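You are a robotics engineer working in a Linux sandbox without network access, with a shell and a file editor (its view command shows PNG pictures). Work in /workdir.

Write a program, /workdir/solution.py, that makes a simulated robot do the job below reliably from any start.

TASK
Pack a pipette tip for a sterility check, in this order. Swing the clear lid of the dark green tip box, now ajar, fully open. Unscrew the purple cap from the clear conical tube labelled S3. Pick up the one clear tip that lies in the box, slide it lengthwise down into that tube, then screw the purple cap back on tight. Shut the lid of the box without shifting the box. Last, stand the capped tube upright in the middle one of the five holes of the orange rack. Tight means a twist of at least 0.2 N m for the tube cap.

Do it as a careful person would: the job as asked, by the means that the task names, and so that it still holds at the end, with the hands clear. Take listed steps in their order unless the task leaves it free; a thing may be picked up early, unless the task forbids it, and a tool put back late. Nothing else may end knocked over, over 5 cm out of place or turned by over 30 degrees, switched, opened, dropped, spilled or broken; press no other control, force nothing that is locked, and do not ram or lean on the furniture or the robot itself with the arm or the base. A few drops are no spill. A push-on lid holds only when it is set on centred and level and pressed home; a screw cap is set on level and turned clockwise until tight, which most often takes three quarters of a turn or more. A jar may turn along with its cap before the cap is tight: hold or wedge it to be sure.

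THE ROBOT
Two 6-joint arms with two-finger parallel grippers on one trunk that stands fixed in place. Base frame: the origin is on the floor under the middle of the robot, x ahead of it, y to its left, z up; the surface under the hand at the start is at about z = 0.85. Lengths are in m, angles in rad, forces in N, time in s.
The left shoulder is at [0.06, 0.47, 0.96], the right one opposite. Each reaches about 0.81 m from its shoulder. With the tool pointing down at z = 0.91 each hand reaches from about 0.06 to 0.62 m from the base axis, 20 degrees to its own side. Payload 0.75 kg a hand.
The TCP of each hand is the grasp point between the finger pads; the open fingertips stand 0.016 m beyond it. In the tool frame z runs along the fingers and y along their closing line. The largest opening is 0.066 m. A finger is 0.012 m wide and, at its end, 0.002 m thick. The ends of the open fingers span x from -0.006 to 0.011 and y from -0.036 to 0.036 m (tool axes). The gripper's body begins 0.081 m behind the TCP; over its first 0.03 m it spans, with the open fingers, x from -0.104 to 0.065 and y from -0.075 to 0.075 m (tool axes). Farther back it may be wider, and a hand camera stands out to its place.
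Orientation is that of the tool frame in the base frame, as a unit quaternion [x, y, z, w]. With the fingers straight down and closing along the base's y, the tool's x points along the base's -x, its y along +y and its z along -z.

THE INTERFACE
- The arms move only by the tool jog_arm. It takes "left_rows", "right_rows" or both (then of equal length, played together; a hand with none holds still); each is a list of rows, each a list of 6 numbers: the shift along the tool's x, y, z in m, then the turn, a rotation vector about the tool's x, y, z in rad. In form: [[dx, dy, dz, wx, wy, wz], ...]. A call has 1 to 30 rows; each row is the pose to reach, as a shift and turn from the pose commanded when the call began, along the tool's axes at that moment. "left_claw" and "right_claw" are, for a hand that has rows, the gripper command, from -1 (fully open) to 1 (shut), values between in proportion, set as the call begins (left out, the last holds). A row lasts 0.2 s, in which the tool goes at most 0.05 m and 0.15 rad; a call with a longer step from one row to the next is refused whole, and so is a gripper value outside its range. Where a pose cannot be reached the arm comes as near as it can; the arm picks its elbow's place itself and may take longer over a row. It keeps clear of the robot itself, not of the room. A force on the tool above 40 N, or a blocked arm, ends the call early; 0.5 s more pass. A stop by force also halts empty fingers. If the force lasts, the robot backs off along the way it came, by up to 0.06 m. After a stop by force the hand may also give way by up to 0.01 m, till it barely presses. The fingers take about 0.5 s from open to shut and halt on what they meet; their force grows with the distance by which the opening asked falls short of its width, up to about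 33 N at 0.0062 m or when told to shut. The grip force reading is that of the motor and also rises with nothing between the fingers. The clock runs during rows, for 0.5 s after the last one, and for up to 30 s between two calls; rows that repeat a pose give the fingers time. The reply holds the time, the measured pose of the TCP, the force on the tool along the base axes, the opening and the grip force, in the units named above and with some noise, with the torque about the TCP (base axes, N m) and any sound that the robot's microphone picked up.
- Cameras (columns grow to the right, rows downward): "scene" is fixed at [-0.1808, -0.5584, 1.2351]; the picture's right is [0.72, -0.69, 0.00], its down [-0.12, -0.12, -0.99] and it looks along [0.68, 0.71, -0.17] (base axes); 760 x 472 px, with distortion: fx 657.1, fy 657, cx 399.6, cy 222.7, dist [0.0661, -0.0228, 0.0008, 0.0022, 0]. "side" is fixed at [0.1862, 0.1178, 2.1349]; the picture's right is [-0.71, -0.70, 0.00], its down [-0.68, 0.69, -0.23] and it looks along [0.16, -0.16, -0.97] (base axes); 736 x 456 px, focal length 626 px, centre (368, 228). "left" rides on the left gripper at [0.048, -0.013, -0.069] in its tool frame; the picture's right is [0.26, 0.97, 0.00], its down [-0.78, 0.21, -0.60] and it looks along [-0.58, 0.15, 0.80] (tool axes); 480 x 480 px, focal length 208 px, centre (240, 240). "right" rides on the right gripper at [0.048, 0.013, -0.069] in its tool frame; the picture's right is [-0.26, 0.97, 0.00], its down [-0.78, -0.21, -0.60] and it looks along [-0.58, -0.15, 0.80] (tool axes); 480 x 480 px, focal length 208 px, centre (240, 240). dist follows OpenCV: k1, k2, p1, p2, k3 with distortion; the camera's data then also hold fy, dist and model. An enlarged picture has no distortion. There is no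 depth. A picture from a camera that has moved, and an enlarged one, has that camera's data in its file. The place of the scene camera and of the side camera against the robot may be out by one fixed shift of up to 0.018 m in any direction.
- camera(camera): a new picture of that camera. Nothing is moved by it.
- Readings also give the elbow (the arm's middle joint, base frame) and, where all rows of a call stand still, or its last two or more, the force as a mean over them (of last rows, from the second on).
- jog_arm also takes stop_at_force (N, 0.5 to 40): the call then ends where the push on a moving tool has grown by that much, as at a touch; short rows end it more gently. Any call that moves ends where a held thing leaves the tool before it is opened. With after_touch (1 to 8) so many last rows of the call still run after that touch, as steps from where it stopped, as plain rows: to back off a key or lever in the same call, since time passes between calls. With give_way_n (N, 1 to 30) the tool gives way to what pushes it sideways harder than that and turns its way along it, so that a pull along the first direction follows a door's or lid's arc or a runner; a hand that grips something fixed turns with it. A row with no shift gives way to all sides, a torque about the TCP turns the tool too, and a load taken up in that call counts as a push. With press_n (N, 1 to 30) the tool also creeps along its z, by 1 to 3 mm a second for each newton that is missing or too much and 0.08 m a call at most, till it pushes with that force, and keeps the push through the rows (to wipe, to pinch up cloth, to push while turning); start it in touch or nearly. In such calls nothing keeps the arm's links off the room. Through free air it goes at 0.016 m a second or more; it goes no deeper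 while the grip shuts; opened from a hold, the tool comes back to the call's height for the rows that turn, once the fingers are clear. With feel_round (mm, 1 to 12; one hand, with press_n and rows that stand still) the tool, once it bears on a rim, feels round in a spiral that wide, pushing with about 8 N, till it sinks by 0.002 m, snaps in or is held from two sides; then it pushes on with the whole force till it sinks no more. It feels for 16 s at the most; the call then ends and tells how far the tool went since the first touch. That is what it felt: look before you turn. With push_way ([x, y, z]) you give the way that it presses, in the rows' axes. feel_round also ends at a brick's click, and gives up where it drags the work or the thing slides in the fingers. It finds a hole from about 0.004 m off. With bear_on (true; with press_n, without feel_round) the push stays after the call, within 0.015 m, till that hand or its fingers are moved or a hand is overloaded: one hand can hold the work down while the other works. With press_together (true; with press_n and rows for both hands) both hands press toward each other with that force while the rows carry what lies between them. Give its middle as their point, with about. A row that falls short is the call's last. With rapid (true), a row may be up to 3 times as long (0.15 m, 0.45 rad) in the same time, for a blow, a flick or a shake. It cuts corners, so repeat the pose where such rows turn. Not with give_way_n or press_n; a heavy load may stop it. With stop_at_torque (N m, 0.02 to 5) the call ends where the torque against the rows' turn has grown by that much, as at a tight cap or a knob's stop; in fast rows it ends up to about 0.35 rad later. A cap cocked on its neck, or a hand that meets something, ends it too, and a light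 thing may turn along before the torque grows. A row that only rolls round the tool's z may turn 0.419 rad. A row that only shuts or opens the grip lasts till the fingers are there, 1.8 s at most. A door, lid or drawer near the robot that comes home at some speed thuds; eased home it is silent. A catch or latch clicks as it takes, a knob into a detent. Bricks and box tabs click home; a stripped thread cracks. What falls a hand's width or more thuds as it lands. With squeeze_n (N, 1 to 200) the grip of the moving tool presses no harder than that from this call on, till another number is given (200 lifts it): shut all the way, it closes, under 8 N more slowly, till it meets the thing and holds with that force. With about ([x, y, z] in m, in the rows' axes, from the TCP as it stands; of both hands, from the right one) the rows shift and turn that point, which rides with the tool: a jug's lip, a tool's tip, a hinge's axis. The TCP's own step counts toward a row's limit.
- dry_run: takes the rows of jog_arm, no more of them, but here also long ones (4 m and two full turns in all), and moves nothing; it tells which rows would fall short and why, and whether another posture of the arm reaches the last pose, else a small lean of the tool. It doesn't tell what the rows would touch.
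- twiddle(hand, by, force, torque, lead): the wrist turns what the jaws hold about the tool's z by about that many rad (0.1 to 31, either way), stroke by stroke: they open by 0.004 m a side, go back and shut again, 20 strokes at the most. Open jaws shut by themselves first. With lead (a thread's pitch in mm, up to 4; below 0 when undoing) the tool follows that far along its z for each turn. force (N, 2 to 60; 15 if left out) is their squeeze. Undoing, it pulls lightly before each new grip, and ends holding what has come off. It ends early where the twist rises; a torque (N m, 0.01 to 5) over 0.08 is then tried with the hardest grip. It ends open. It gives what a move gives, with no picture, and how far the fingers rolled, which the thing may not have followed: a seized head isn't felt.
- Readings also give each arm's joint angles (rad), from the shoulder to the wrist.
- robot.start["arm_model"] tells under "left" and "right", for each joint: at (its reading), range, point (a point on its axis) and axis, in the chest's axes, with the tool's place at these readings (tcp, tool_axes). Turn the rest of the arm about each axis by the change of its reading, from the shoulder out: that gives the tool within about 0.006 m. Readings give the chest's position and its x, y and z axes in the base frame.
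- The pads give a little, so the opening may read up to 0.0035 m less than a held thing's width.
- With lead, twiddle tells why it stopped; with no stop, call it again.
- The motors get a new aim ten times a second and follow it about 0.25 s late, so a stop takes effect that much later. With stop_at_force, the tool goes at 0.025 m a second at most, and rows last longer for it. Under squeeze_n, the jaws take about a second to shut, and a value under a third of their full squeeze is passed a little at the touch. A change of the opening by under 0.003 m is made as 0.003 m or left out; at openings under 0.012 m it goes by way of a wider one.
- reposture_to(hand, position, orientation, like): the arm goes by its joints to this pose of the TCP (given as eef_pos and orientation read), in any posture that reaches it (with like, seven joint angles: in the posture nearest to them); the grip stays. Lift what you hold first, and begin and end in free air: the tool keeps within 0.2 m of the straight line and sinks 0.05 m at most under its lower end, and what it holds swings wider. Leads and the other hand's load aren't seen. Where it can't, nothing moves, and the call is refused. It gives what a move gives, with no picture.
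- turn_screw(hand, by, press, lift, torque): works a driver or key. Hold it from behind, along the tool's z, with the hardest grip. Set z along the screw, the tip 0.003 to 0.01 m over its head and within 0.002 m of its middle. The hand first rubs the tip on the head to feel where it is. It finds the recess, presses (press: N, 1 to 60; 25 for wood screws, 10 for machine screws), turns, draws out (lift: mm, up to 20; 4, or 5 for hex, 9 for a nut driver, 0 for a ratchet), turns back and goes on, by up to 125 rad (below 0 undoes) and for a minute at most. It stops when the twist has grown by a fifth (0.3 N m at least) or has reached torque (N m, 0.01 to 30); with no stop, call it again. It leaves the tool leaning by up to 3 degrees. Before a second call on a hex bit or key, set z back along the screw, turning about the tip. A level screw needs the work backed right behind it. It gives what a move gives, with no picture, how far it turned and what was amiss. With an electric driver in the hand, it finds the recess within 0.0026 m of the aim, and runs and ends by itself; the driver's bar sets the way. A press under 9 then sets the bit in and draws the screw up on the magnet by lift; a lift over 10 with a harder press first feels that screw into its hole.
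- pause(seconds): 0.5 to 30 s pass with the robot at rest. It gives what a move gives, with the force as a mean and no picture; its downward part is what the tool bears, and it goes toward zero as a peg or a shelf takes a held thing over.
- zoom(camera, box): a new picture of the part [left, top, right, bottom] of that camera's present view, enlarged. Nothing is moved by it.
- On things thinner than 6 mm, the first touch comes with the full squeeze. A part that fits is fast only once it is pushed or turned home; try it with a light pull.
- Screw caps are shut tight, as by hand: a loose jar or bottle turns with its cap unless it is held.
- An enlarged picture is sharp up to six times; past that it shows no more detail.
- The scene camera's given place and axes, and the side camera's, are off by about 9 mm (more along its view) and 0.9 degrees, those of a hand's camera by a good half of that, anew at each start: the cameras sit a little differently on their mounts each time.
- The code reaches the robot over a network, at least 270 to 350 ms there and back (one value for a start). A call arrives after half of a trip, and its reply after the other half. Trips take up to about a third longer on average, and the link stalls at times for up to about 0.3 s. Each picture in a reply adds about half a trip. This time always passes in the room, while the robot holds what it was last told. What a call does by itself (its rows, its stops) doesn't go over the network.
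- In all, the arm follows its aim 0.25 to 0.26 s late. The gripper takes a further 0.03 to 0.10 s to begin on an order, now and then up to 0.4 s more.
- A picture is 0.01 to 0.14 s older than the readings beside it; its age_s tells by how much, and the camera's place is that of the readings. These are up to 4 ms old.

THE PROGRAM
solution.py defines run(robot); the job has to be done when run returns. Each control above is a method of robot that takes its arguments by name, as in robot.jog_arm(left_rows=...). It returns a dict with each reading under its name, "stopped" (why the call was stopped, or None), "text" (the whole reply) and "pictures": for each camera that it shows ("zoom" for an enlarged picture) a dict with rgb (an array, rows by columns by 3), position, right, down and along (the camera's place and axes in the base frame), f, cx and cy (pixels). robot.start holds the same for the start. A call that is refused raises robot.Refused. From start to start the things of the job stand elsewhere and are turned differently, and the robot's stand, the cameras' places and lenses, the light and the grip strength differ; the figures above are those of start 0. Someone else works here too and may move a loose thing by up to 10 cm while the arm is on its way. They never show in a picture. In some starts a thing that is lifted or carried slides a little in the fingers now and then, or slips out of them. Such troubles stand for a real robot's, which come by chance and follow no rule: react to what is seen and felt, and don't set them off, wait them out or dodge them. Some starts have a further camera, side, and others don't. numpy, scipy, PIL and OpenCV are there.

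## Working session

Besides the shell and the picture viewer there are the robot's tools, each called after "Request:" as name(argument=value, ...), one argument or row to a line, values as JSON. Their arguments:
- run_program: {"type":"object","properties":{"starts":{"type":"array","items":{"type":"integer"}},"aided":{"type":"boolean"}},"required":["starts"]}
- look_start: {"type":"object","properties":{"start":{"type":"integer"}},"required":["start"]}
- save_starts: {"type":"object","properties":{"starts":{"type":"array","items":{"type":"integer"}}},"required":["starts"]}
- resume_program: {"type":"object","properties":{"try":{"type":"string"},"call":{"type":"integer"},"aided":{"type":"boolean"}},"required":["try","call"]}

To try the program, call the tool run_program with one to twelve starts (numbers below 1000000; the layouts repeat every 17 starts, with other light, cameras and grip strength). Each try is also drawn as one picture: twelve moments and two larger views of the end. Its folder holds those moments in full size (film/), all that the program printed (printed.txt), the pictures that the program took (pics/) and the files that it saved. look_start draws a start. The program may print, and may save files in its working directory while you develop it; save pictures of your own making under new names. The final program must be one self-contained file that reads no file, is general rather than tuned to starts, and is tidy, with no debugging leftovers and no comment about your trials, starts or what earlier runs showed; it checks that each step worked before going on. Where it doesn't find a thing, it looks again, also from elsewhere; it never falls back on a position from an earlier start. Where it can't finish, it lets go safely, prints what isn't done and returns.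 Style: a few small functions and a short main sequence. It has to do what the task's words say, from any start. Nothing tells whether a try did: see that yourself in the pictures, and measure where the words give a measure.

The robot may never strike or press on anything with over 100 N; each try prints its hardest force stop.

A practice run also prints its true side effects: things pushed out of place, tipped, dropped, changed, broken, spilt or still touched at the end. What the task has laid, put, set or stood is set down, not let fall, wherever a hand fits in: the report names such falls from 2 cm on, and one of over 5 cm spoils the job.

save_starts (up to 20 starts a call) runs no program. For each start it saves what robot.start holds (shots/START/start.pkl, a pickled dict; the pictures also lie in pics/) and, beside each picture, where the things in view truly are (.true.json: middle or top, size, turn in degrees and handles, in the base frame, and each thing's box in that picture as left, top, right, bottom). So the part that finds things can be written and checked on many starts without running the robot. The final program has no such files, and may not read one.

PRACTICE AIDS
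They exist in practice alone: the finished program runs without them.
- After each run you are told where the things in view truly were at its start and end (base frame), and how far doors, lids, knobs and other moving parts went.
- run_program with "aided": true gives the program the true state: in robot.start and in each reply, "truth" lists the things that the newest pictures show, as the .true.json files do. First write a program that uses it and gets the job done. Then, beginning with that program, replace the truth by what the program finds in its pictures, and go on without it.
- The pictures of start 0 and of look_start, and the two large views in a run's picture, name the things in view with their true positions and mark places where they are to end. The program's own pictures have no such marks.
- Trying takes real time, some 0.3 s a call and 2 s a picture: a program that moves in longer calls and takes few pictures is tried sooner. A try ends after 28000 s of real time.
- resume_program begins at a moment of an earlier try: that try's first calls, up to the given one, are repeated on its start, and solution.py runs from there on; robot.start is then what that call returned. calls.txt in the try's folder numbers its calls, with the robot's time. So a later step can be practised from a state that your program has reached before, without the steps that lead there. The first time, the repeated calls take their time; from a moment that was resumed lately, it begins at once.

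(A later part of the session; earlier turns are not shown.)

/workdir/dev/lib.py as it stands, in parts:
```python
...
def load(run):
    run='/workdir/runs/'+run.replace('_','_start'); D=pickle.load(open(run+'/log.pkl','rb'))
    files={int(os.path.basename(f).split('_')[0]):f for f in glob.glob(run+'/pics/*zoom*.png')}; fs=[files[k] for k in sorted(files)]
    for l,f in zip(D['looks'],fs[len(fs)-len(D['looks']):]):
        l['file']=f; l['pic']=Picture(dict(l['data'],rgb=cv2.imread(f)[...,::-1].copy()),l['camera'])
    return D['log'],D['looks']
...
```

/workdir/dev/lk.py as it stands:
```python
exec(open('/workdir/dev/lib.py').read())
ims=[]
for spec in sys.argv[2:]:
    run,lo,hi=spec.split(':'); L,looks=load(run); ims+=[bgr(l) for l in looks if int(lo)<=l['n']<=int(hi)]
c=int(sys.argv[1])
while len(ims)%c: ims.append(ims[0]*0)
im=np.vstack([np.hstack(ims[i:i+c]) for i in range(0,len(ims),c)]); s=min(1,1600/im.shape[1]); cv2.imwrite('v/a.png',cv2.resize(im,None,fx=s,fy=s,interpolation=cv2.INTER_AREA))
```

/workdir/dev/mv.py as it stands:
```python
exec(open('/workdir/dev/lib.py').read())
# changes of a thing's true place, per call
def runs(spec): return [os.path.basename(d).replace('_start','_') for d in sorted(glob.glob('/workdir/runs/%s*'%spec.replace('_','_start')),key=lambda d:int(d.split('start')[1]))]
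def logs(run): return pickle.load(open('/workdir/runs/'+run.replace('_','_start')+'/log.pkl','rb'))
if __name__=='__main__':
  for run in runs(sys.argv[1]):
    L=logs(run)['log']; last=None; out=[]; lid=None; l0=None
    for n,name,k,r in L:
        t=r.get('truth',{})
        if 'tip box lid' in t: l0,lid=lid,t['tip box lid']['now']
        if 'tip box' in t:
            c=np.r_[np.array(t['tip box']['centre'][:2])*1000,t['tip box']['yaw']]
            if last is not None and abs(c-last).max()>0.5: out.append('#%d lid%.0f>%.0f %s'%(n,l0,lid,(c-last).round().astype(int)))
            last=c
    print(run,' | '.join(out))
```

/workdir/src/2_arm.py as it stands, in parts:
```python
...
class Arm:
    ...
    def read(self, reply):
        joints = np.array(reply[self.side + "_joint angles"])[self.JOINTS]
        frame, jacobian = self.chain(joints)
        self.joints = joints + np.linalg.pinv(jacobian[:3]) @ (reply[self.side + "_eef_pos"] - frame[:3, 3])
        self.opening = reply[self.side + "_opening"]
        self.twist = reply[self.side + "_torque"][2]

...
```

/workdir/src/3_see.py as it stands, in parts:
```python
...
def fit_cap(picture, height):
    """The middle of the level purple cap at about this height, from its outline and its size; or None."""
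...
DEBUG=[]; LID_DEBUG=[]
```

```bash
cd /workdir; python3 dev/mv.py 016; python3 dev/tr.py 016_106 253 262 lid,box; echo; python3 dev/tr.py 016_118 100 118 tube
```

```text
016_102 #80 lid30>106 [1 0 0] | #82 lid115>115 [-1  0  0] | #269 lid115>115 [1 0 0] | #277 lid115>62 [-1  0  0] | #281 lid62>62 [-1  1  0] | #282 lid62>61 [ 4  1 -2]
016_104 #73 lid30>104 [ 2 -1  0] | #186 lid115>115 [1 1 0] | #187 lid115>115 [ 0 -1  0] | #282 lid62>62 [-1  0  0] | #283 lid62>61 [ 3  2 -2] | #296 lid61>-0 [ 0  0 -1]
016_106 #71 lid30>107 [ 2  0 -1] | #72 lid107>115 [ 2 -1  1] | #73 lid115>115 [-1  0  0]
016_107 #76 lid106>115 [2 1 0] | #267 lid115>115 [ 1 -3  0] | #275 lid115>61 [-1  0  0] | #279 lid61>61 [-1  3  0] | #280 lid61>62 [ 6  2 -5] | #292 lid62>-0 [0 1 0]
016_110 #74 lid107>115 [1 0 0] | #75 lid115>115 [-1  0  0] | #260 lid115>115 [ 0 -2  1] | #268 lid115>62 [-1  0  0] | #270 lid61>61 [0 1 0] | #272 lid61>61 [-1  1  0] | #273 lid61>61 [ 6  2 -4]
016_112 #75 lid106>115 [1 0 0] | #308 lid60>60 [-2  1  0] | #309 lid60>61 [ 6  2 -4]
016_114 #256 lid115>115 [-1 -1  1] | #268 lid61>61 [-2  3  0] | #269 lid61>60 [ 6  2 -5]
016_115 #75 lid30>106 [ 0 -1  0] | #76 lid106>115 [1 0 0] | #77 lid115>115 [-1  0  0] | #268 lid115>115 [ 1 -2  1] | #269 lid115>115 [-1  0  0] | #273 lid115>115 [0 1 0] | #277 lid61>60 [ 0  0 -1] | #280 lid60>60 [0 1 0] | #281 lid60>61 [ 5  2 -4] | #293 lid61>-0 [0 1 0]
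016_116 #65 lid30>106 [2 0 0] | #66 lid106>115 [1 0 0] | #180 lid115>115 [1 0 0] | #181 lid115>115 [-1  0  0] | #265 lid115>115 [-1  0  0] | #266 lid115>115 [0 0 1] | #275 lid61>61 [-3  2  0] | #276 lid61>60 [ 7  2 -5] | #289 lid60>-0 [0 1 0]
016_118 #67 lid106>115 [1 0 0] | #68 lid115>115 [-1  0  0]
016_122 #73 lid30>105 [1 0 0] | #74 lid105>115 [1 0 0] | #75 lid115>115 [-1  0  0]
016_128 #73 lid30>105 [1 0 0] | #74 lid105>115 [1 0 0] | #75 lid115>115 [-1  0  0] | #266 lid115>115 [ 0 -1  1] | #274 lid115>62 [ 0  0 -1] | #278 lid61>61 [-2  2  0] | #279 lid61>61 [ 6  2 -3]
253 repost r t=484 rows=0 p=[ 0.4336 -0.2705  1.1203] op=0.0659 F=[-14  -7  -9] Tz=0.05 q6=-0.86 lid115.0 box[0.423, -0.201, 0.895] y-90.0 t0
254 jog_ar r t=486 rows=1 p=[ 0.4345 -0.2705  1.1202] op=0.0659 F=[-3 -2 -3] Tz=0.09 q6=-0.86 lid115.0 box[0.423, -0.201, 0.895] y-90.0 t0
255 zoom
256 jog_ar l t=489 rows=6 p=[0.2815 0.3844 1.1643] op=0.0032 F=[0 0 1] Tz=-0.04 q6=0.02 lid115.0 box[0.423, -0.201, 0.895] y-90.0 t0
257 repost l t=491 rows=0 p=[ 0.3965 -0.1457  1.0608] op=0.0032 F=[-19  27  -8] Tz=-0.19 q6=-0.52 lid115.0 box[0.423, -0.201, 0.895] y-90.0 t0
258 repost l t=492 rows=0 p=[ 0.4011 -0.1518  0.9938] op=0.0032 F=[-11  16  -1] Tz=0.07 q6=-0.52 lid115.0 box[0.423, -0.201, 0.895] y-90.0 t0
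259 jog_ar l t=493 rows=1 p=[ 0.4006 -0.1517  0.9912] op=0.0032 F=[ 16 -20   5] Tz=-0.15 q6=-0.52 lid115.0 box[0.423, -0.201, 0.895] y-90.0 t0
260 jog_ar l t=496 rows=10 p=[ 0.4005 -0.1517  0.9911] op=0.0032 F=[  9 -14   4] Tz=-0.12 q6=-0.52 lid115.0 box[0.423, -0.201, 0.895] y-90.0 t0
261 jog_ar l t=498 rows=6 p=[ 0.4007 -0.1505  0.965 ] op=0.0032 F=[-14  18  -7] Tz=0.10 q6=-0.56 lid115.0 box[0.423, -0.201, 0.895] y-90.0 t0
       {} ["left joints allow a turn about the tool's z of: [2.443, -3.491]", 'stops so far: 1, the hardest at 40 N', 'stopped in row 4 (left hand): the force on the tool passed its limit at 40 N (the readings are from after the stop); the commanded pose is now the measured one'] ['stopped', 'text', "left joints allow a turn about the tool's z of", 'stops so far', 'stopped in row 4 (left hand)', 'truth']
262 jog_ar r t=500 rows=6 p=[ 0.4347 -0.2701  1.1216] op=0.0659 F=[ 0 -1  0] Tz=0.00 q6=-0.86 lid115.0 box[0.423, -0.201, 0.895] y-90.0 t0

100 jog_ar l t=165 rows=1 p=[0.26   0.0472 0.9474] op=0.0661 F=[-2  0 -6] Tz=0.08 q6=-0.04 tube[0.291, -0.019, 0.906] y67.0 t0
101 zoom
102 zoom
103 zoom
104 repost l t=168 rows=0 p=[0.2402 0.0902 1.1653] op=0.0661 F=[ 5 -5 -6] Tz=-0.06 q6=-0.04 tube[0.291, -0.019, 0.906] y67.0 t0
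105 repost l t=173 rows=0 p=[0.3513 0.1205 1.1689] op=0.0661 F=[-12  13 -15] Tz=-0.03 q6=-0.03 tube[0.291, -0.019, 0.906] y67.0 t0
106 jog_ar l t=174 rows=1 p=[0.351  0.121  1.1689] op=0.0661 F=[ 2 -3  1] Tz=0.06 q6=-0.03 tube[0.291, -0.019, 0.906] y67.0 t0
107 zoom
108 zoom
109 jog_ar l t=177 rows=6 p=[0.3508 0.121  1.1692] op=0.0551 F=[-4  4 -9] Tz=0.06 q6=-0.03 tube[0.291, -0.019, 0.906] y67.0 t0
110 jog_ar l t=180 rows=22 p=[0.3046 0.0569 1.0211] op=0.0551 F=[ 3 -1  7] Tz=-0.06 q6=-0.17 tube[0.291, -0.019, 0.906] y67.0 t0
     miss [31.  42.7 96.6]
111 jog_ar l t=183 rows=10 p=[0.3478 0.0653 1.0993] op=0.0551 F=[-10  12  -8] Tz=0.01 q6=0.00 tube[0.291, -0.019, 0.906] y67.0 t0
112 jog_ar l t=186 rows=11 p=[0.2914 0.059  1.0022] op=0.0551 F=[-3  0 -6] Tz=0.13 q6=-0.36 tube[0.291, -0.019, 0.906] y67.0 t0
     miss [17.6 44.8 77.8]
113 jog_ar l t=189 rows=6 p=[0.2919 0.0584 1.004 ] op=0.0661 F=[ 3 -5 -2] Tz=-0.13 q6=-0.37 tube[0.291, -0.019, 0.906] y67.0 t0
114 jog_ar l t=190 rows=10 p=[0.2918 0.0589 1.003 ] op=0.0661 F=[-5  1 -5] Tz=0.09 q6=-0.41 tube[0.291, -0.019, 0.906] y67.0 t0
115 jog_ar l t=192 rows=8 p=[0.2819 0.0805 1.0631] op=0.0661 F=[ 2 -2 -1] Tz=0.00 q6=-0.08 tube[0.291, -0.019, 0.906] y67.0 t0
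     miss [ 2.6 -0.2  3. ]
116 jog_ar l t=195 rows=6 p=[0.2818 0.0804 1.0632] op=0.0661 F=[ 1 -2  0] Tz=0.00 q6=-0.08 tube[0.291, -0.019, 0.906] y67.0 t0
117 repost l t=198 rows=0 p=[0.2527 0.401  1.1599] op=0.0661 F=[ 0 -2 -9] Tz=-0.03 q6=0.00 tube[0.291, -0.019, 0.906] y67.0 t0
118 jog_ar l t=199 rows=1 p=[0.2526 0.4013 1.1602] op=0.0661 F=[-1  2 -2] Tz=-0.07 q6=0.00 tube[0.291, -0.019, 0.906] y67.0 t0
118 refused
```

```bash
cd /workdir; python3 dev/tr.py 016_122 193 226 tube,cap; python3 dev/lk.py 4 016_122:195:226; cat dev/lib.py
```

```text
193 repost r t=359 rows=0 p=[ 0.2209 -0.1629  1.1952] op=0.0661 F=[ 4  8 -4] Tz=0.00 q6=-0.01 tube[0.29, -0.049, 0.907] y122.0 t0 cap[0.286, -0.19, 0.856] y-179.0 t0
194 repost r t=363 rows=0 p=[ 0.271  -0.2025  1.0906] op=0.0661 F=[ -7  -9 -10] Tz=-0.01 q6=0.90 tube[0.29, -0.049, 0.907] y122.0 t0 cap[0.286, -0.19, 0.856] y-179.0 t0
195 repost r t=364 rows=0 p=[ 0.285  -0.1844  0.9273] op=0.0661 F=[-4 -6  0] Tz=0.02 q6=0.90 tube[0.29, -0.049, 0.907] y122.0 t0 cap[0.286, -0.19, 0.856] y-179.0 t0
196 jog_ar r t=365 rows=1 p=[ 0.285  -0.1848  0.9268] op=0.0661 F=[-1 -3 -4] Tz=-0.03 q6=0.90 tube[0.29, -0.049, 0.907] y122.0 t0 cap[0.286, -0.19, 0.856] y-179.0 t0
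197 zoom
198 jog_ar r t=368 rows=6 p=[ 0.2844 -0.184   0.9275] op=0.0501 F=[-4 -4 -4] Tz=0.03 q6=0.90 tube[0.29, -0.049, 0.907] y122.0 t0 cap[0.286, -0.19, 0.856] y-179.0 t0
199 jog_ar r t=370 rows=6 p=[ 0.2848 -0.184   0.8884] op=0.0501 F=[ 7 10  1] Tz=-0.01 q6=0.90 tube[0.29, -0.049, 0.907] y122.0 t0 cap[0.286, -0.19, 0.856] y-179.0 t0
     miss [ 0.9  0.1 -0.3]
200 jog_ar r t=372 rows=6 p=[ 0.284  -0.1838  0.8672] op=0.0501 F=[-1 -2  0] Tz=0.05 q6=0.90 tube[0.29, -0.049, 0.907] y122.0 t0 cap[0.286, -0.19, 0.856] y-179.0 t0
     miss [0.1 0.2 0.5]
201 jog_ar r t=375 rows=6 p=[ 0.2841 -0.1837  0.8674] op=0.0336 F=[ 0 -1  0] Tz=-0.09 q6=0.90 tube[0.29, -0.049, 0.907] y122.0 t0 cap[0.287, -0.19, 0.856] y-179.0 t0
202 jog_ar r t=378 rows=13 p=[ 0.2841 -0.1847  1.0017] op=0.0336 F=[3 4 0] Tz=0.00 q6=0.90 tube[0.29, -0.049, 0.907] y122.0 t0 cap[0.286, -0.19, 0.99] y-179.0 t0
     miss [ 0.3 -0.2 -0.9]
203 jog_ar r t=382 rows=17 p=[ 0.2869 -0.0425  0.9977] op=0.0336 F=[6 9 4] Tz=0.07 q6=0.01 tube[0.29, -0.049, 0.907] y122.0 t0 cap[0.29, -0.048, 0.986] y-118.0 t0
     miss [-0.5  0.5 -1.1]
204 zoom
205 jog_ar r t=385 rows=4 p=[ 0.2858 -0.0434  0.9841] op=0.0336 F=[-1  0 -3] Tz=-0.01 q6=0.01 tube[0.29, -0.049, 0.907] y122.0 t0 cap[0.289, -0.049, 0.972] y-118.0 t0
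     miss [-1.6 -0.5 -2.7]
206 jog_ar r t=386 rows=4 p=[ 0.2871 -0.0429  0.9875] op=0.0336 F=[-2 -3 -3] Tz=-0.02 q6=0.01 tube[0.29, -0.049, 0.907] y122.0 t0 cap[0.29, -0.048, 0.976] y-118.0 t0
     miss [-0.3  0.   0.7]
207 zoom
208 jog_ar r t=389 rows=8 p=[ 0.2878 -0.0413  0.9805] op=0.0336 F=[1 5 6] Tz=0.01 q6=0.01 tube[0.29, -0.049, 0.907] y123.0 t0 cap[0.291, -0.047, 0.969] y-118.0 t1
     miss [0.4 1.6 6.6]
209 jog_ar r t=391 rows=4 p=[ 0.2908 -0.0436  0.9837] op=0.0336 F=[-3 -4 -5] Tz=0.00 q6=0.01 tube[0.29, -0.049, 0.907] y123.0 t0 cap[0.294, -0.049, 0.972] y-119.0 t2
     miss [ 0.3 -0.9 -3.1]
210 jog_ar r t=393 rows=4 p=[ 0.291  -0.0423  0.9872] op=0.0336 F=[3 6 2] Tz=-0.01 q6=0.01 tube[0.29, -0.049, 0.907] y123.0 t0 cap[0.294, -0.047, 0.975] y-118.0 t1
     miss [0.5 0.4 0.4]
211 zoom
212 jog_ar r t=396 rows=8 p=[ 0.2909 -0.0426  0.9809] op=0.0336 F=[ 6 11 14] Tz=0.05 q6=0.01 tube[0.29, -0.049, 0.907] y123.0 t0 cap[0.294, -0.048, 0.969] y-118.0 t0
     miss [0.6 0.2 7. ]
213 jog_ar r t=397 rows=4 p=[ 0.2894 -0.0426  0.9817] op=0.0336 F=[-4 -9 -5] Tz=0.00 q6=0.01 tube[0.29, -0.049, 0.907] y123.0 t0 cap[0.292, -0.048, 0.97] y-118.0 t2
     miss [ 0.4 -2.1 -5. ]
214 jog_ar r t=399 rows=4 p=[ 0.2895 -0.0401  0.9861] op=0.0336 F=[2 2 2] Tz=0.04 q6=0.01 tube[0.29, -0.049, 0.907] y123.0 t0 cap[0.292, -0.045, 0.974] y-118.0 t1
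     miss [ 0.5  0.5 -0.6]
215 zoom
216 jog_ar r t=402 rows=8 p=[ 0.2894 -0.0397  0.9803] op=0.0336 F=[1 3 8] Tz=-0.02 q6=0.01 tube[0.29, -0.049, 0.906] y123.0 t0 cap[0.292, -0.045, 0.969] y-118.0 t1
     miss [0.5 0.9 6.4]
217 jog_ar r t=404 rows=8 p=[ 0.2914 -0.0401  0.9808] op=0.0336 F=[ 0 -2  4] Tz=0.04 q6=0.57 tube[0.29, -0.049, 0.906] y122.0 t0 cap[0.295, -0.046, 0.969] y-150.0 t0
     miss [ 2.  -0.4  1.9]
218 jog_ar r t=407 rows=8 p=[ 0.2937 -0.0411  0.9806] op=0.0336 F=[6 6 9] Tz=0.03 q6=1.13 tube[0.29, -0.049, 0.906] y122.0 t0 cap[0.297, -0.047, 0.969] y178.0 t1
     miss [ 2.3 -1.   1.3]
219 jog_ar r t=409 rows=8 p=[ 0.3002 -0.0465  0.9806] op=0.0336 F=[10  6 13] Tz=0.23 q6=1.68 tube[0.29, -0.048, 0.906] y122.0 t0 cap[0.304, -0.053, 0.969] y146.0 t1
     miss [ 6.5 -5.4  1.5]
220 jog_ar r t=412 rows=8 p=[ 0.305  -0.0544  0.9813] op=0.0336 F=[ -5 -25   2] Tz=0.36 q6=2.23 tube[0.292, -0.047, 0.907] y123.0 t2 cap[0.308, -0.061, 0.97] y114.0 t2
     miss [ 4.8 -7.9  2.3]
221 jog_ar r t=414 rows=8 p=[ 0.3075 -0.0595  0.9824] op=0.0336 F=[ -3 -18   5] Tz=0.33 q6=2.78 tube[0.297, -0.045, 0.907] y123.0 t4 cap[0.311, -0.066, 0.971] y82.0 t3
     miss [ 2.5 -5.1  2.6]
222 jog_ar r t=416 rows=6 p=[ 0.2976 -0.0505  0.98  ] op=0.0456 F=[-11 -17  -4] Tz=-0.03 q6=2.80 tube[0.294, -0.047, 0.907] y122.0 t3 cap[0.311, -0.101, 0.856] y-31.0 t180
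223 jog_ar r t=423 rows=30 p=[ 0.2853 -0.0353  0.9693] op=0.0456 F=[ -6 -11  -1] Tz=0.02 q6=0.41 tube[0.291, -0.048, 0.908] y122.0 t3 cap[0.311, -0.101, 0.856] y-31.0 t180
224 jog_ar r t=426 rows=8 p=[ 0.2849 -0.0343  0.969 ] op=0.0456 F=[ -6 -14  -8] Tz=-0.04 q6=0.02 tube[0.291, -0.048, 0.908] y122.0 t3 cap[0.311, -0.101, 0.856] y-31.0 t180
     miss [-6.3  6.  -7.1]
225 jog_ar r t=427 rows=4 p=[ 0.2898 -0.035   0.9718] op=0.0456 F=[ 9 18  5] Tz=-0.05 q6=0.02 tube[0.291, -0.049, 0.908] y122.0 t3 cap[0.311, -0.101, 0.856] y-31.0 t180
     miss [-1.4  5.3 -4.3]
226 jog_ar r t=429 rows=4 p=[ 0.2903 -0.0403  0.9741] op=0.0456 F=[ 0 -1 -3] Tz=0.03 q6=0.01 tube[0.291, -0.049, 0.908] y122.0 t3 cap[0.311, -0.101, 0.856] y-31.0 t180
     miss [-0.9  0.  -2. ]
import glob,json,sys,pickle,time,os
for _f in sorted(glob.glob('/workdir/src/[0-9]*.py')): exec(compile(open(_f).read(),_f,'exec'))
np.set_printoptions(precision=4, suppress=True, linewidth=170)
sys.path.append('/workdir'); from mont import mont
class Fake:
    def __init__(s,start): s.start=start
def shot(n):
    d=pickle.load(open(f'/workdir/shots/{n}/start.pkl','rb')); th={}
    for f in glob.glob(f'/workdir/shots/{n}/pics/*.true.json'):
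        for t in json.load(open(f))['things']: th[t['name']]=t
    return d,th
def draw(im,pic,P,col=(0,0,255),closed=False,s=1):
    cv2.polylines(im,[((pic.project(np.asarray(P))*s-0.5)*16).astype(np.int32)],closed,col,1,cv2.LINE_AA,4)
def load(run):
    run='/workdir/runs/'+run.replace('_','_start'); D=pickle.load(open(run+'/log.pkl','rb'))
    files={int(os.path.basename(f).split('_')[0]):f for f in glob.glob(run+'/pics/*zoom*.png')}; fs=[files[k] for k in sorted(files)]
    for l,f in zip(D['looks'],fs[len(fs)-len(D['looks']):]):
        l['file']=f; l['pic']=Picture(dict(l['data'],rgb=cv2.imread(f)[...,::-1].copy()),l['camera'])
    return D['log'],D['looks']
def bgr(l,s=1): 
    im=l['pic'].rgb[...,::-1].copy(); im=cv2.resize(im,None,fx=s,fy=s,interpolation=cv2.INTER_CUBIC); cv2.putText(im,'%d %s'%(l['n'],l['tag'][-1]),(4,14),0,0.5,(0,0,255),1); return im
def hand_cloud(op,d=0.0015):
    P=[]
    for s in np.arange(0,0.097,d):
        hx=min(0.006+0.35*s,0.028) if s<0.078 else 0.022; cx=0.003*max(0,1-s/0.06); t=min(0.002+0.43*s,0.027); i=0.07*s
        xs=np.arange(-hx,hx+1e-4,d)+cx; ys=np.arange(i,t+1e-4,d)
        for sg in(-1,1):
            for y in(i,t): P+=[(x,sg*(op/2+y),0.016-s) for x in xs]
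            for x in(xs[0],cx+hx): P+=[(x,sg*(op/2+y),0.016-s) for y in ys]
    def box(lo,hi): 
        g=np.stack(np.meshgrid(*[np.linspace(a,b,int((b-a)/0.004)+2) for a,b in zip(lo,hi)]),-1).reshape(-1,3); return list(g[((g==lo)|(g==hi)).any(1)])
    P+=box((-0.022,-0.075,-0.1),(0.022,0.075,-0.08))+box((-0.04,-0.075,-0.106),(0.04,0.075,-0.098))+box((0.04,-0.027,-0.102),(0.066,0.027,-0.078))+box((-0.125,-0.025,-0.146),(-0.04,0.025,-0.1))+box((-0.04,-0.025,-0.22),(0.02,0.025,-0.1))
    return np.array(P)
def sdbox(P,lo,hi):
    q=np.maximum(np.array(lo)-P,P-np.array(hi)); return np.linalg.norm(np.maximum(q,0),axis=-1)+np.minimum(q.max(-1),0)
def in_lid(P,a):
    r=P-HINGE; return np.c_[-r[:,0]*np.cos(a)+r[:,2]*np.sin(a),r[:,1],r[:,0]*np.sin(a)+r[:,2]*np.cos(a)]
def restore(run,name):
    c=pickle.load(open('/workdir/runs/%s/ck_%s.pkl'%(run.replace('_','_start'),name),'rb')); J=Job.__new__(Job)
    for k,v in c['state'].items():
        if k in('left','right'): a=Arm.__new__(Arm); vars(a).update(v); v=a
        setattr(J,k,v)
    return J
```

View /workdir/v/a.png

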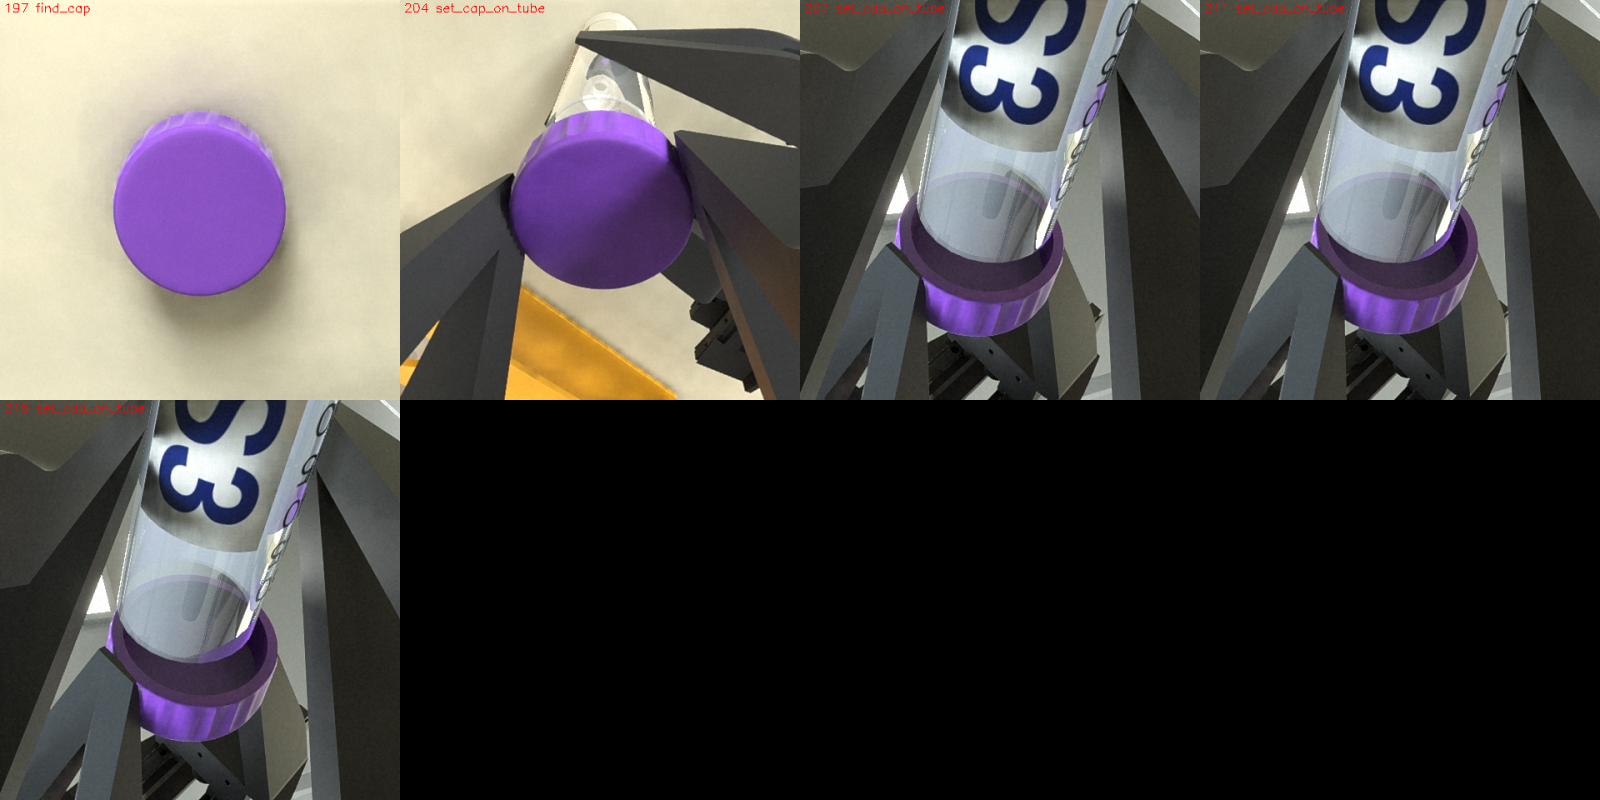

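```bash
cd /workdir; python3 dev/tr.py 016_114 249 272 lid,box
```

```text
249 zoom
250 jog_ar l t=490 rows=6 p=[0.2559 0.3951 1.1614] op=0.0041 F=[1 0 3] Tz=-0.03 q6=0.10 lid115.0 box[0.42, -0.15, 0.895] y-90.0 t0
251 repost l t=492 rows=0 p=[ 0.384  -0.109   1.0571] op=0.0041 F=[-13  19  -5] Tz=-0.25 q6=-0.67 lid115.0 box[0.42, -0.15, 0.895] y-90.0 t0
252 repost l t=493 rows=0 p=[ 0.3873 -0.1158  0.9919] op=0.0041 F=[-6 10  1] Tz=0.11 q6=-0.68 lid115.0 box[0.42, -0.15, 0.895] y-90.0 t0
253 jog_ar l t=494 rows=1 p=[ 0.3873 -0.1157  0.9914] op=0.0041 F=[-1  2 -3] Tz=0.19 q6=-0.68 lid115.0 box[0.42, -0.15, 0.895] y-90.0 t0
254 jog_ar l t=496 rows=6 p=[ 0.3876 -0.1153  0.964 ] op=0.0041 F=[-4  5 -4] Tz=0.23 q6=-0.74 lid115.0 box[0.42, -0.15, 0.895] y-90.0 t0
     miss [-0.1 -0.1 -5.4]
255 jog_ar l t=498 rows=4 p=[ 0.3886 -0.1157  0.9689] op=0.0041 F=[  7 -10   0] Tz=-0.23 q6=-0.75 lid115.0 box[0.42, -0.15, 0.895] y-90.0 t0
     miss [ 0.9 -0.6 -0.6]
256 jog_ar l t=501 rows=9 p=[ 0.3885 -0.1147  0.9587] op=0.0041 F=[ 3 -4  2] Tz=-0.09 q6=-0.80 lid115.0 box[0.419, -0.151, 0.895] y-89.0 t0
     miss [0.5 0.3 7.3]
257 jog_ar r t=503 rows=6 p=[ 0.4351 -0.2237  1.1289] op=0.0655 F=[ 0  0 -1] Tz=-0.02 q6=-0.78 lid115.0 box[0.419, -0.151, 0.895] y-89.0 t0
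258 repost r t=505 rows=0 p=[ 0.524  -0.2029  1.0791] op=0.0655 F=[2 0 6] Tz=0.37 q6=-1.70 lid115.0 box[0.419, -0.151, 0.895] y-89.0 t0
259 repost r t=506 rows=0 p=[ 0.5287 -0.2028  1.0593] op=0.0655 F=[-3  0  4] Tz=-0.18 q6=-1.71 lid115.0 box[0.419, -0.151, 0.895] y-89.0 t0
260 jog_ar r t=507 rows=1 p=[ 0.5289 -0.2025  1.0574] op=0.0655 F=[ 3  0 -1] Tz=0.27 q6=-1.71 lid115.0 box[0.419, -0.151, 0.895] y-89.0 t0
261 jog_ar r t=509 rows=4 p=[ 0.5283 -0.2024  1.0434] op=0.0655 F=[ 0 -1 -2] Tz=-0.14 q6=-1.77 lid115.0 box[0.419, -0.151, 0.895] y-89.0 t0
     miss [ 0.5 -0.4 -3.4]
262 jog_ar r t=511 rows=4 p=[ 0.5286 -0.2024  1.0446] op=0.0655 F=[ 4  1 -2] Tz=0.06 q6=-1.77 lid115.0 box[0.419, -0.151, 0.895] y-89.0 t0
     miss [ 0.8 -0.4 -2.2]
263 jog_ar r t=513 rows=8 p=[ 0.5279 -0.2015  0.998 ] op=0.0655 F=[ 1 -1 -2] Tz=-0.02 q6=-1.93 lid115.0 box[0.419, -0.151, 0.895] y-89.0 t0
     miss [0.1 0.4 0.9]
264 jog_ar r t=520 rows=29 p=[ 0.4266 -0.2022  1.0293] op=0.0655 F=[ 3 -1 -2] Tz=0.23 q6=-1.98 lid61.4 box[0.419, -0.151, 0.895] y-89.0 t0
     miss [ 0.  -0.1  0.8]
265 jog_ar r t=522 rows=7 p=[ 0.4306 -0.2019  1.0775] op=0.0655 F=[4 1 0] Tz=-0.03 q6=-1.76 lid60.7 box[0.419, -0.151, 0.895] y-89.0 t0
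     miss [-1.   0.2 -0.7]
266 jog_ar r t=524 rows=6 p=[ 0.4305 -0.2019  1.0775] op=0.0655 F=[4 1 1] Tz=-0.04 q6=-1.76 lid60.7 box[0.419, -0.151, 0.895] y-89.0 t0
267 jog_ar l t=526 rows=6 p=[ 0.3884 -0.1145  0.9587] op=0.0041 F=[ 0 -1  1] Tz=-0.02 q6=-0.80 lid60.7 box[0.419, -0.151, 0.895] y-89.0 t0
268 jog_ar l t=529 rows=8 p=[ 0.3837 -0.092   1.0145] op=0.0041 F=[ 6 -8  2] Tz=-0.29 q6=-0.72 lid60.7 box[0.417, -0.148, 0.895] y-89.0 t0
     miss [-0.2  0.1 -3.8]
269 jog_ar l t=531 rows=6 p=[ 0.3833 -0.0909  1.0141] op=0.0655 F=[-6  9 -5] Tz=0.17 q6=-0.72 lid60.4 box[0.423, -0.146, 0.895] y-94.0 t0
270 repost l t=532 rows=0 p=[ 0.3794 -0.0861  1.0606] op=0.0655 F=[ 5 -7 -4] Tz=0.05 q6=-0.71 lid60.4 box[0.423, -0.146, 0.895] y-94.0 t0
271 repost l t=535 rows=0 p=[0.2573 0.3949 1.1612] op=0.0655 F=[10 -5  9] Tz=-0.07 q6=0.09 lid60.4 box[0.423, -0.146, 0.895] y-94.0 t0
272 jog_ar l t=536 rows=1 p=[0.2569 0.3948 1.1609] op=0.0655 F=[-2  3 -5] Tz=-0.06 q6=0.10 lid60.4 box[0.423, -0.146, 0.895] y-94.0 t0
```

```bash
cd /workdir; python3 dev/lk.py 4 016_118:95:200; python3 - <<'E'
exec(open('/workdir/dev/lib.py').read())
L,looks=load('016_118')
for l in looks:
    if l['n']>=95:
        DEBUG.clear(); print(l['n'],l['tag'][-1],l['job']['cap'],fit_cap(l['pic'],l['job']['cap'][2]),DEBUG,l['truth']['tube cap']['centre'], l['errors'][6:9])
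E
```

```text
101 find_cap [ 0.3012 -0.0217  0.9591] None [np.float64(1.890387614705988), np.float64(7.917211726137861)] [0.291, -0.019, 0.96] [ 0.0057 -0.0029  0.0018]
102 search [ 0.3012 -0.0217  0.9591] None [np.float64(2.533850102853826)] [0.291, -0.019, 0.96] [ 0.0057 -0.0029  0.0018]
103 spot [ 0.3012 -0.0217  0.9591] None [np.float64(2.4333547950766072), np.float64(7.6504678120847025)] [0.291, -0.019, 0.96] [ 0.0057 -0.0029  0.0018]
107 search [ 0.3012 -0.0217  0.9591] [ 0.2985 -0.0329  0.9433] [np.float64(0.5193981658936506)] [0.291, -0.019, 0.96] [ 0.0057 -0.0029  0.0018]
108 spot [ 0.3012 -0.0217  0.9591] [ 0.2993 -0.0237  0.9556] [np.float64(0.27754789988761164)] [0.291, -0.019, 0.96] [ 0.0057 -0.0029  0.0018]
125 find_cap [ 0.2993 -0.0237  0.9556] [ 0.3057 -0.034   0.969 ] [np.float64(0.9655701395296474)] [0.291, -0.019, 0.96] [ 0.0057 -0.0029  0.0018]
138 find_cap [ 0.3057 -0.034   0.969 ] None [np.float64(1.9542548777527884), np.float64(6.859493059435761)] [0.291, -0.019, 0.96] [ 0.0057 -0.0029  0.0018]
139 search [ 0.3057 -0.034   0.969 ] [ 0.3095 -0.0415  0.9734] [np.float64(0.8033348035499679)] [0.291, -0.019, 0.96] [ 0.0057 -0.0029  0.0018]
140 spot [ 0.3057 -0.034   0.969 ] None [np.float64(1.3764722007976142), np.float64(7.838046994795015)] [0.291, -0.019, 0.96] [ 0.0057 -0.0029  0.0018]
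144 search [ 0.3057 -0.034   0.969 ] None [np.float64(0.4984084283313175)] [0.291, -0.019, 0.96] [ 0.0057 -0.0029  0.0018]
145 spot [ 0.3057 -0.034   0.969 ] [ 0.2993 -0.0238  0.955 ] [np.float64(0.3048498123163387)] [0.291, -0.019, 0.96] [ 0.0057 -0.0029  0.0018]
157 find_cap [ 0.2993 -0.0238  0.955 ] None [np.float64(1.374023126441903), np.float64(6.364958304195623)] [0.291, -0.019, 0.96] [ 0.0057 -0.0029  0.0018]
158 search [ 0.2993 -0.0238  0.955 ] [ 0.3073 -0.0377  0.972 ] [np.float64(0.722717570205509)] [0.291, -0.019, 0.96] [ 0.0057 -0.0029  0.0018]
159 spot [ 0.2993 -0.0238  0.955 ] [ 0.3057 -0.0341  0.9692] [np.float64(0.9501021674867463)] [0.291, -0.019, 0.96] [ 0.0057 -0.0029  0.0018]
```

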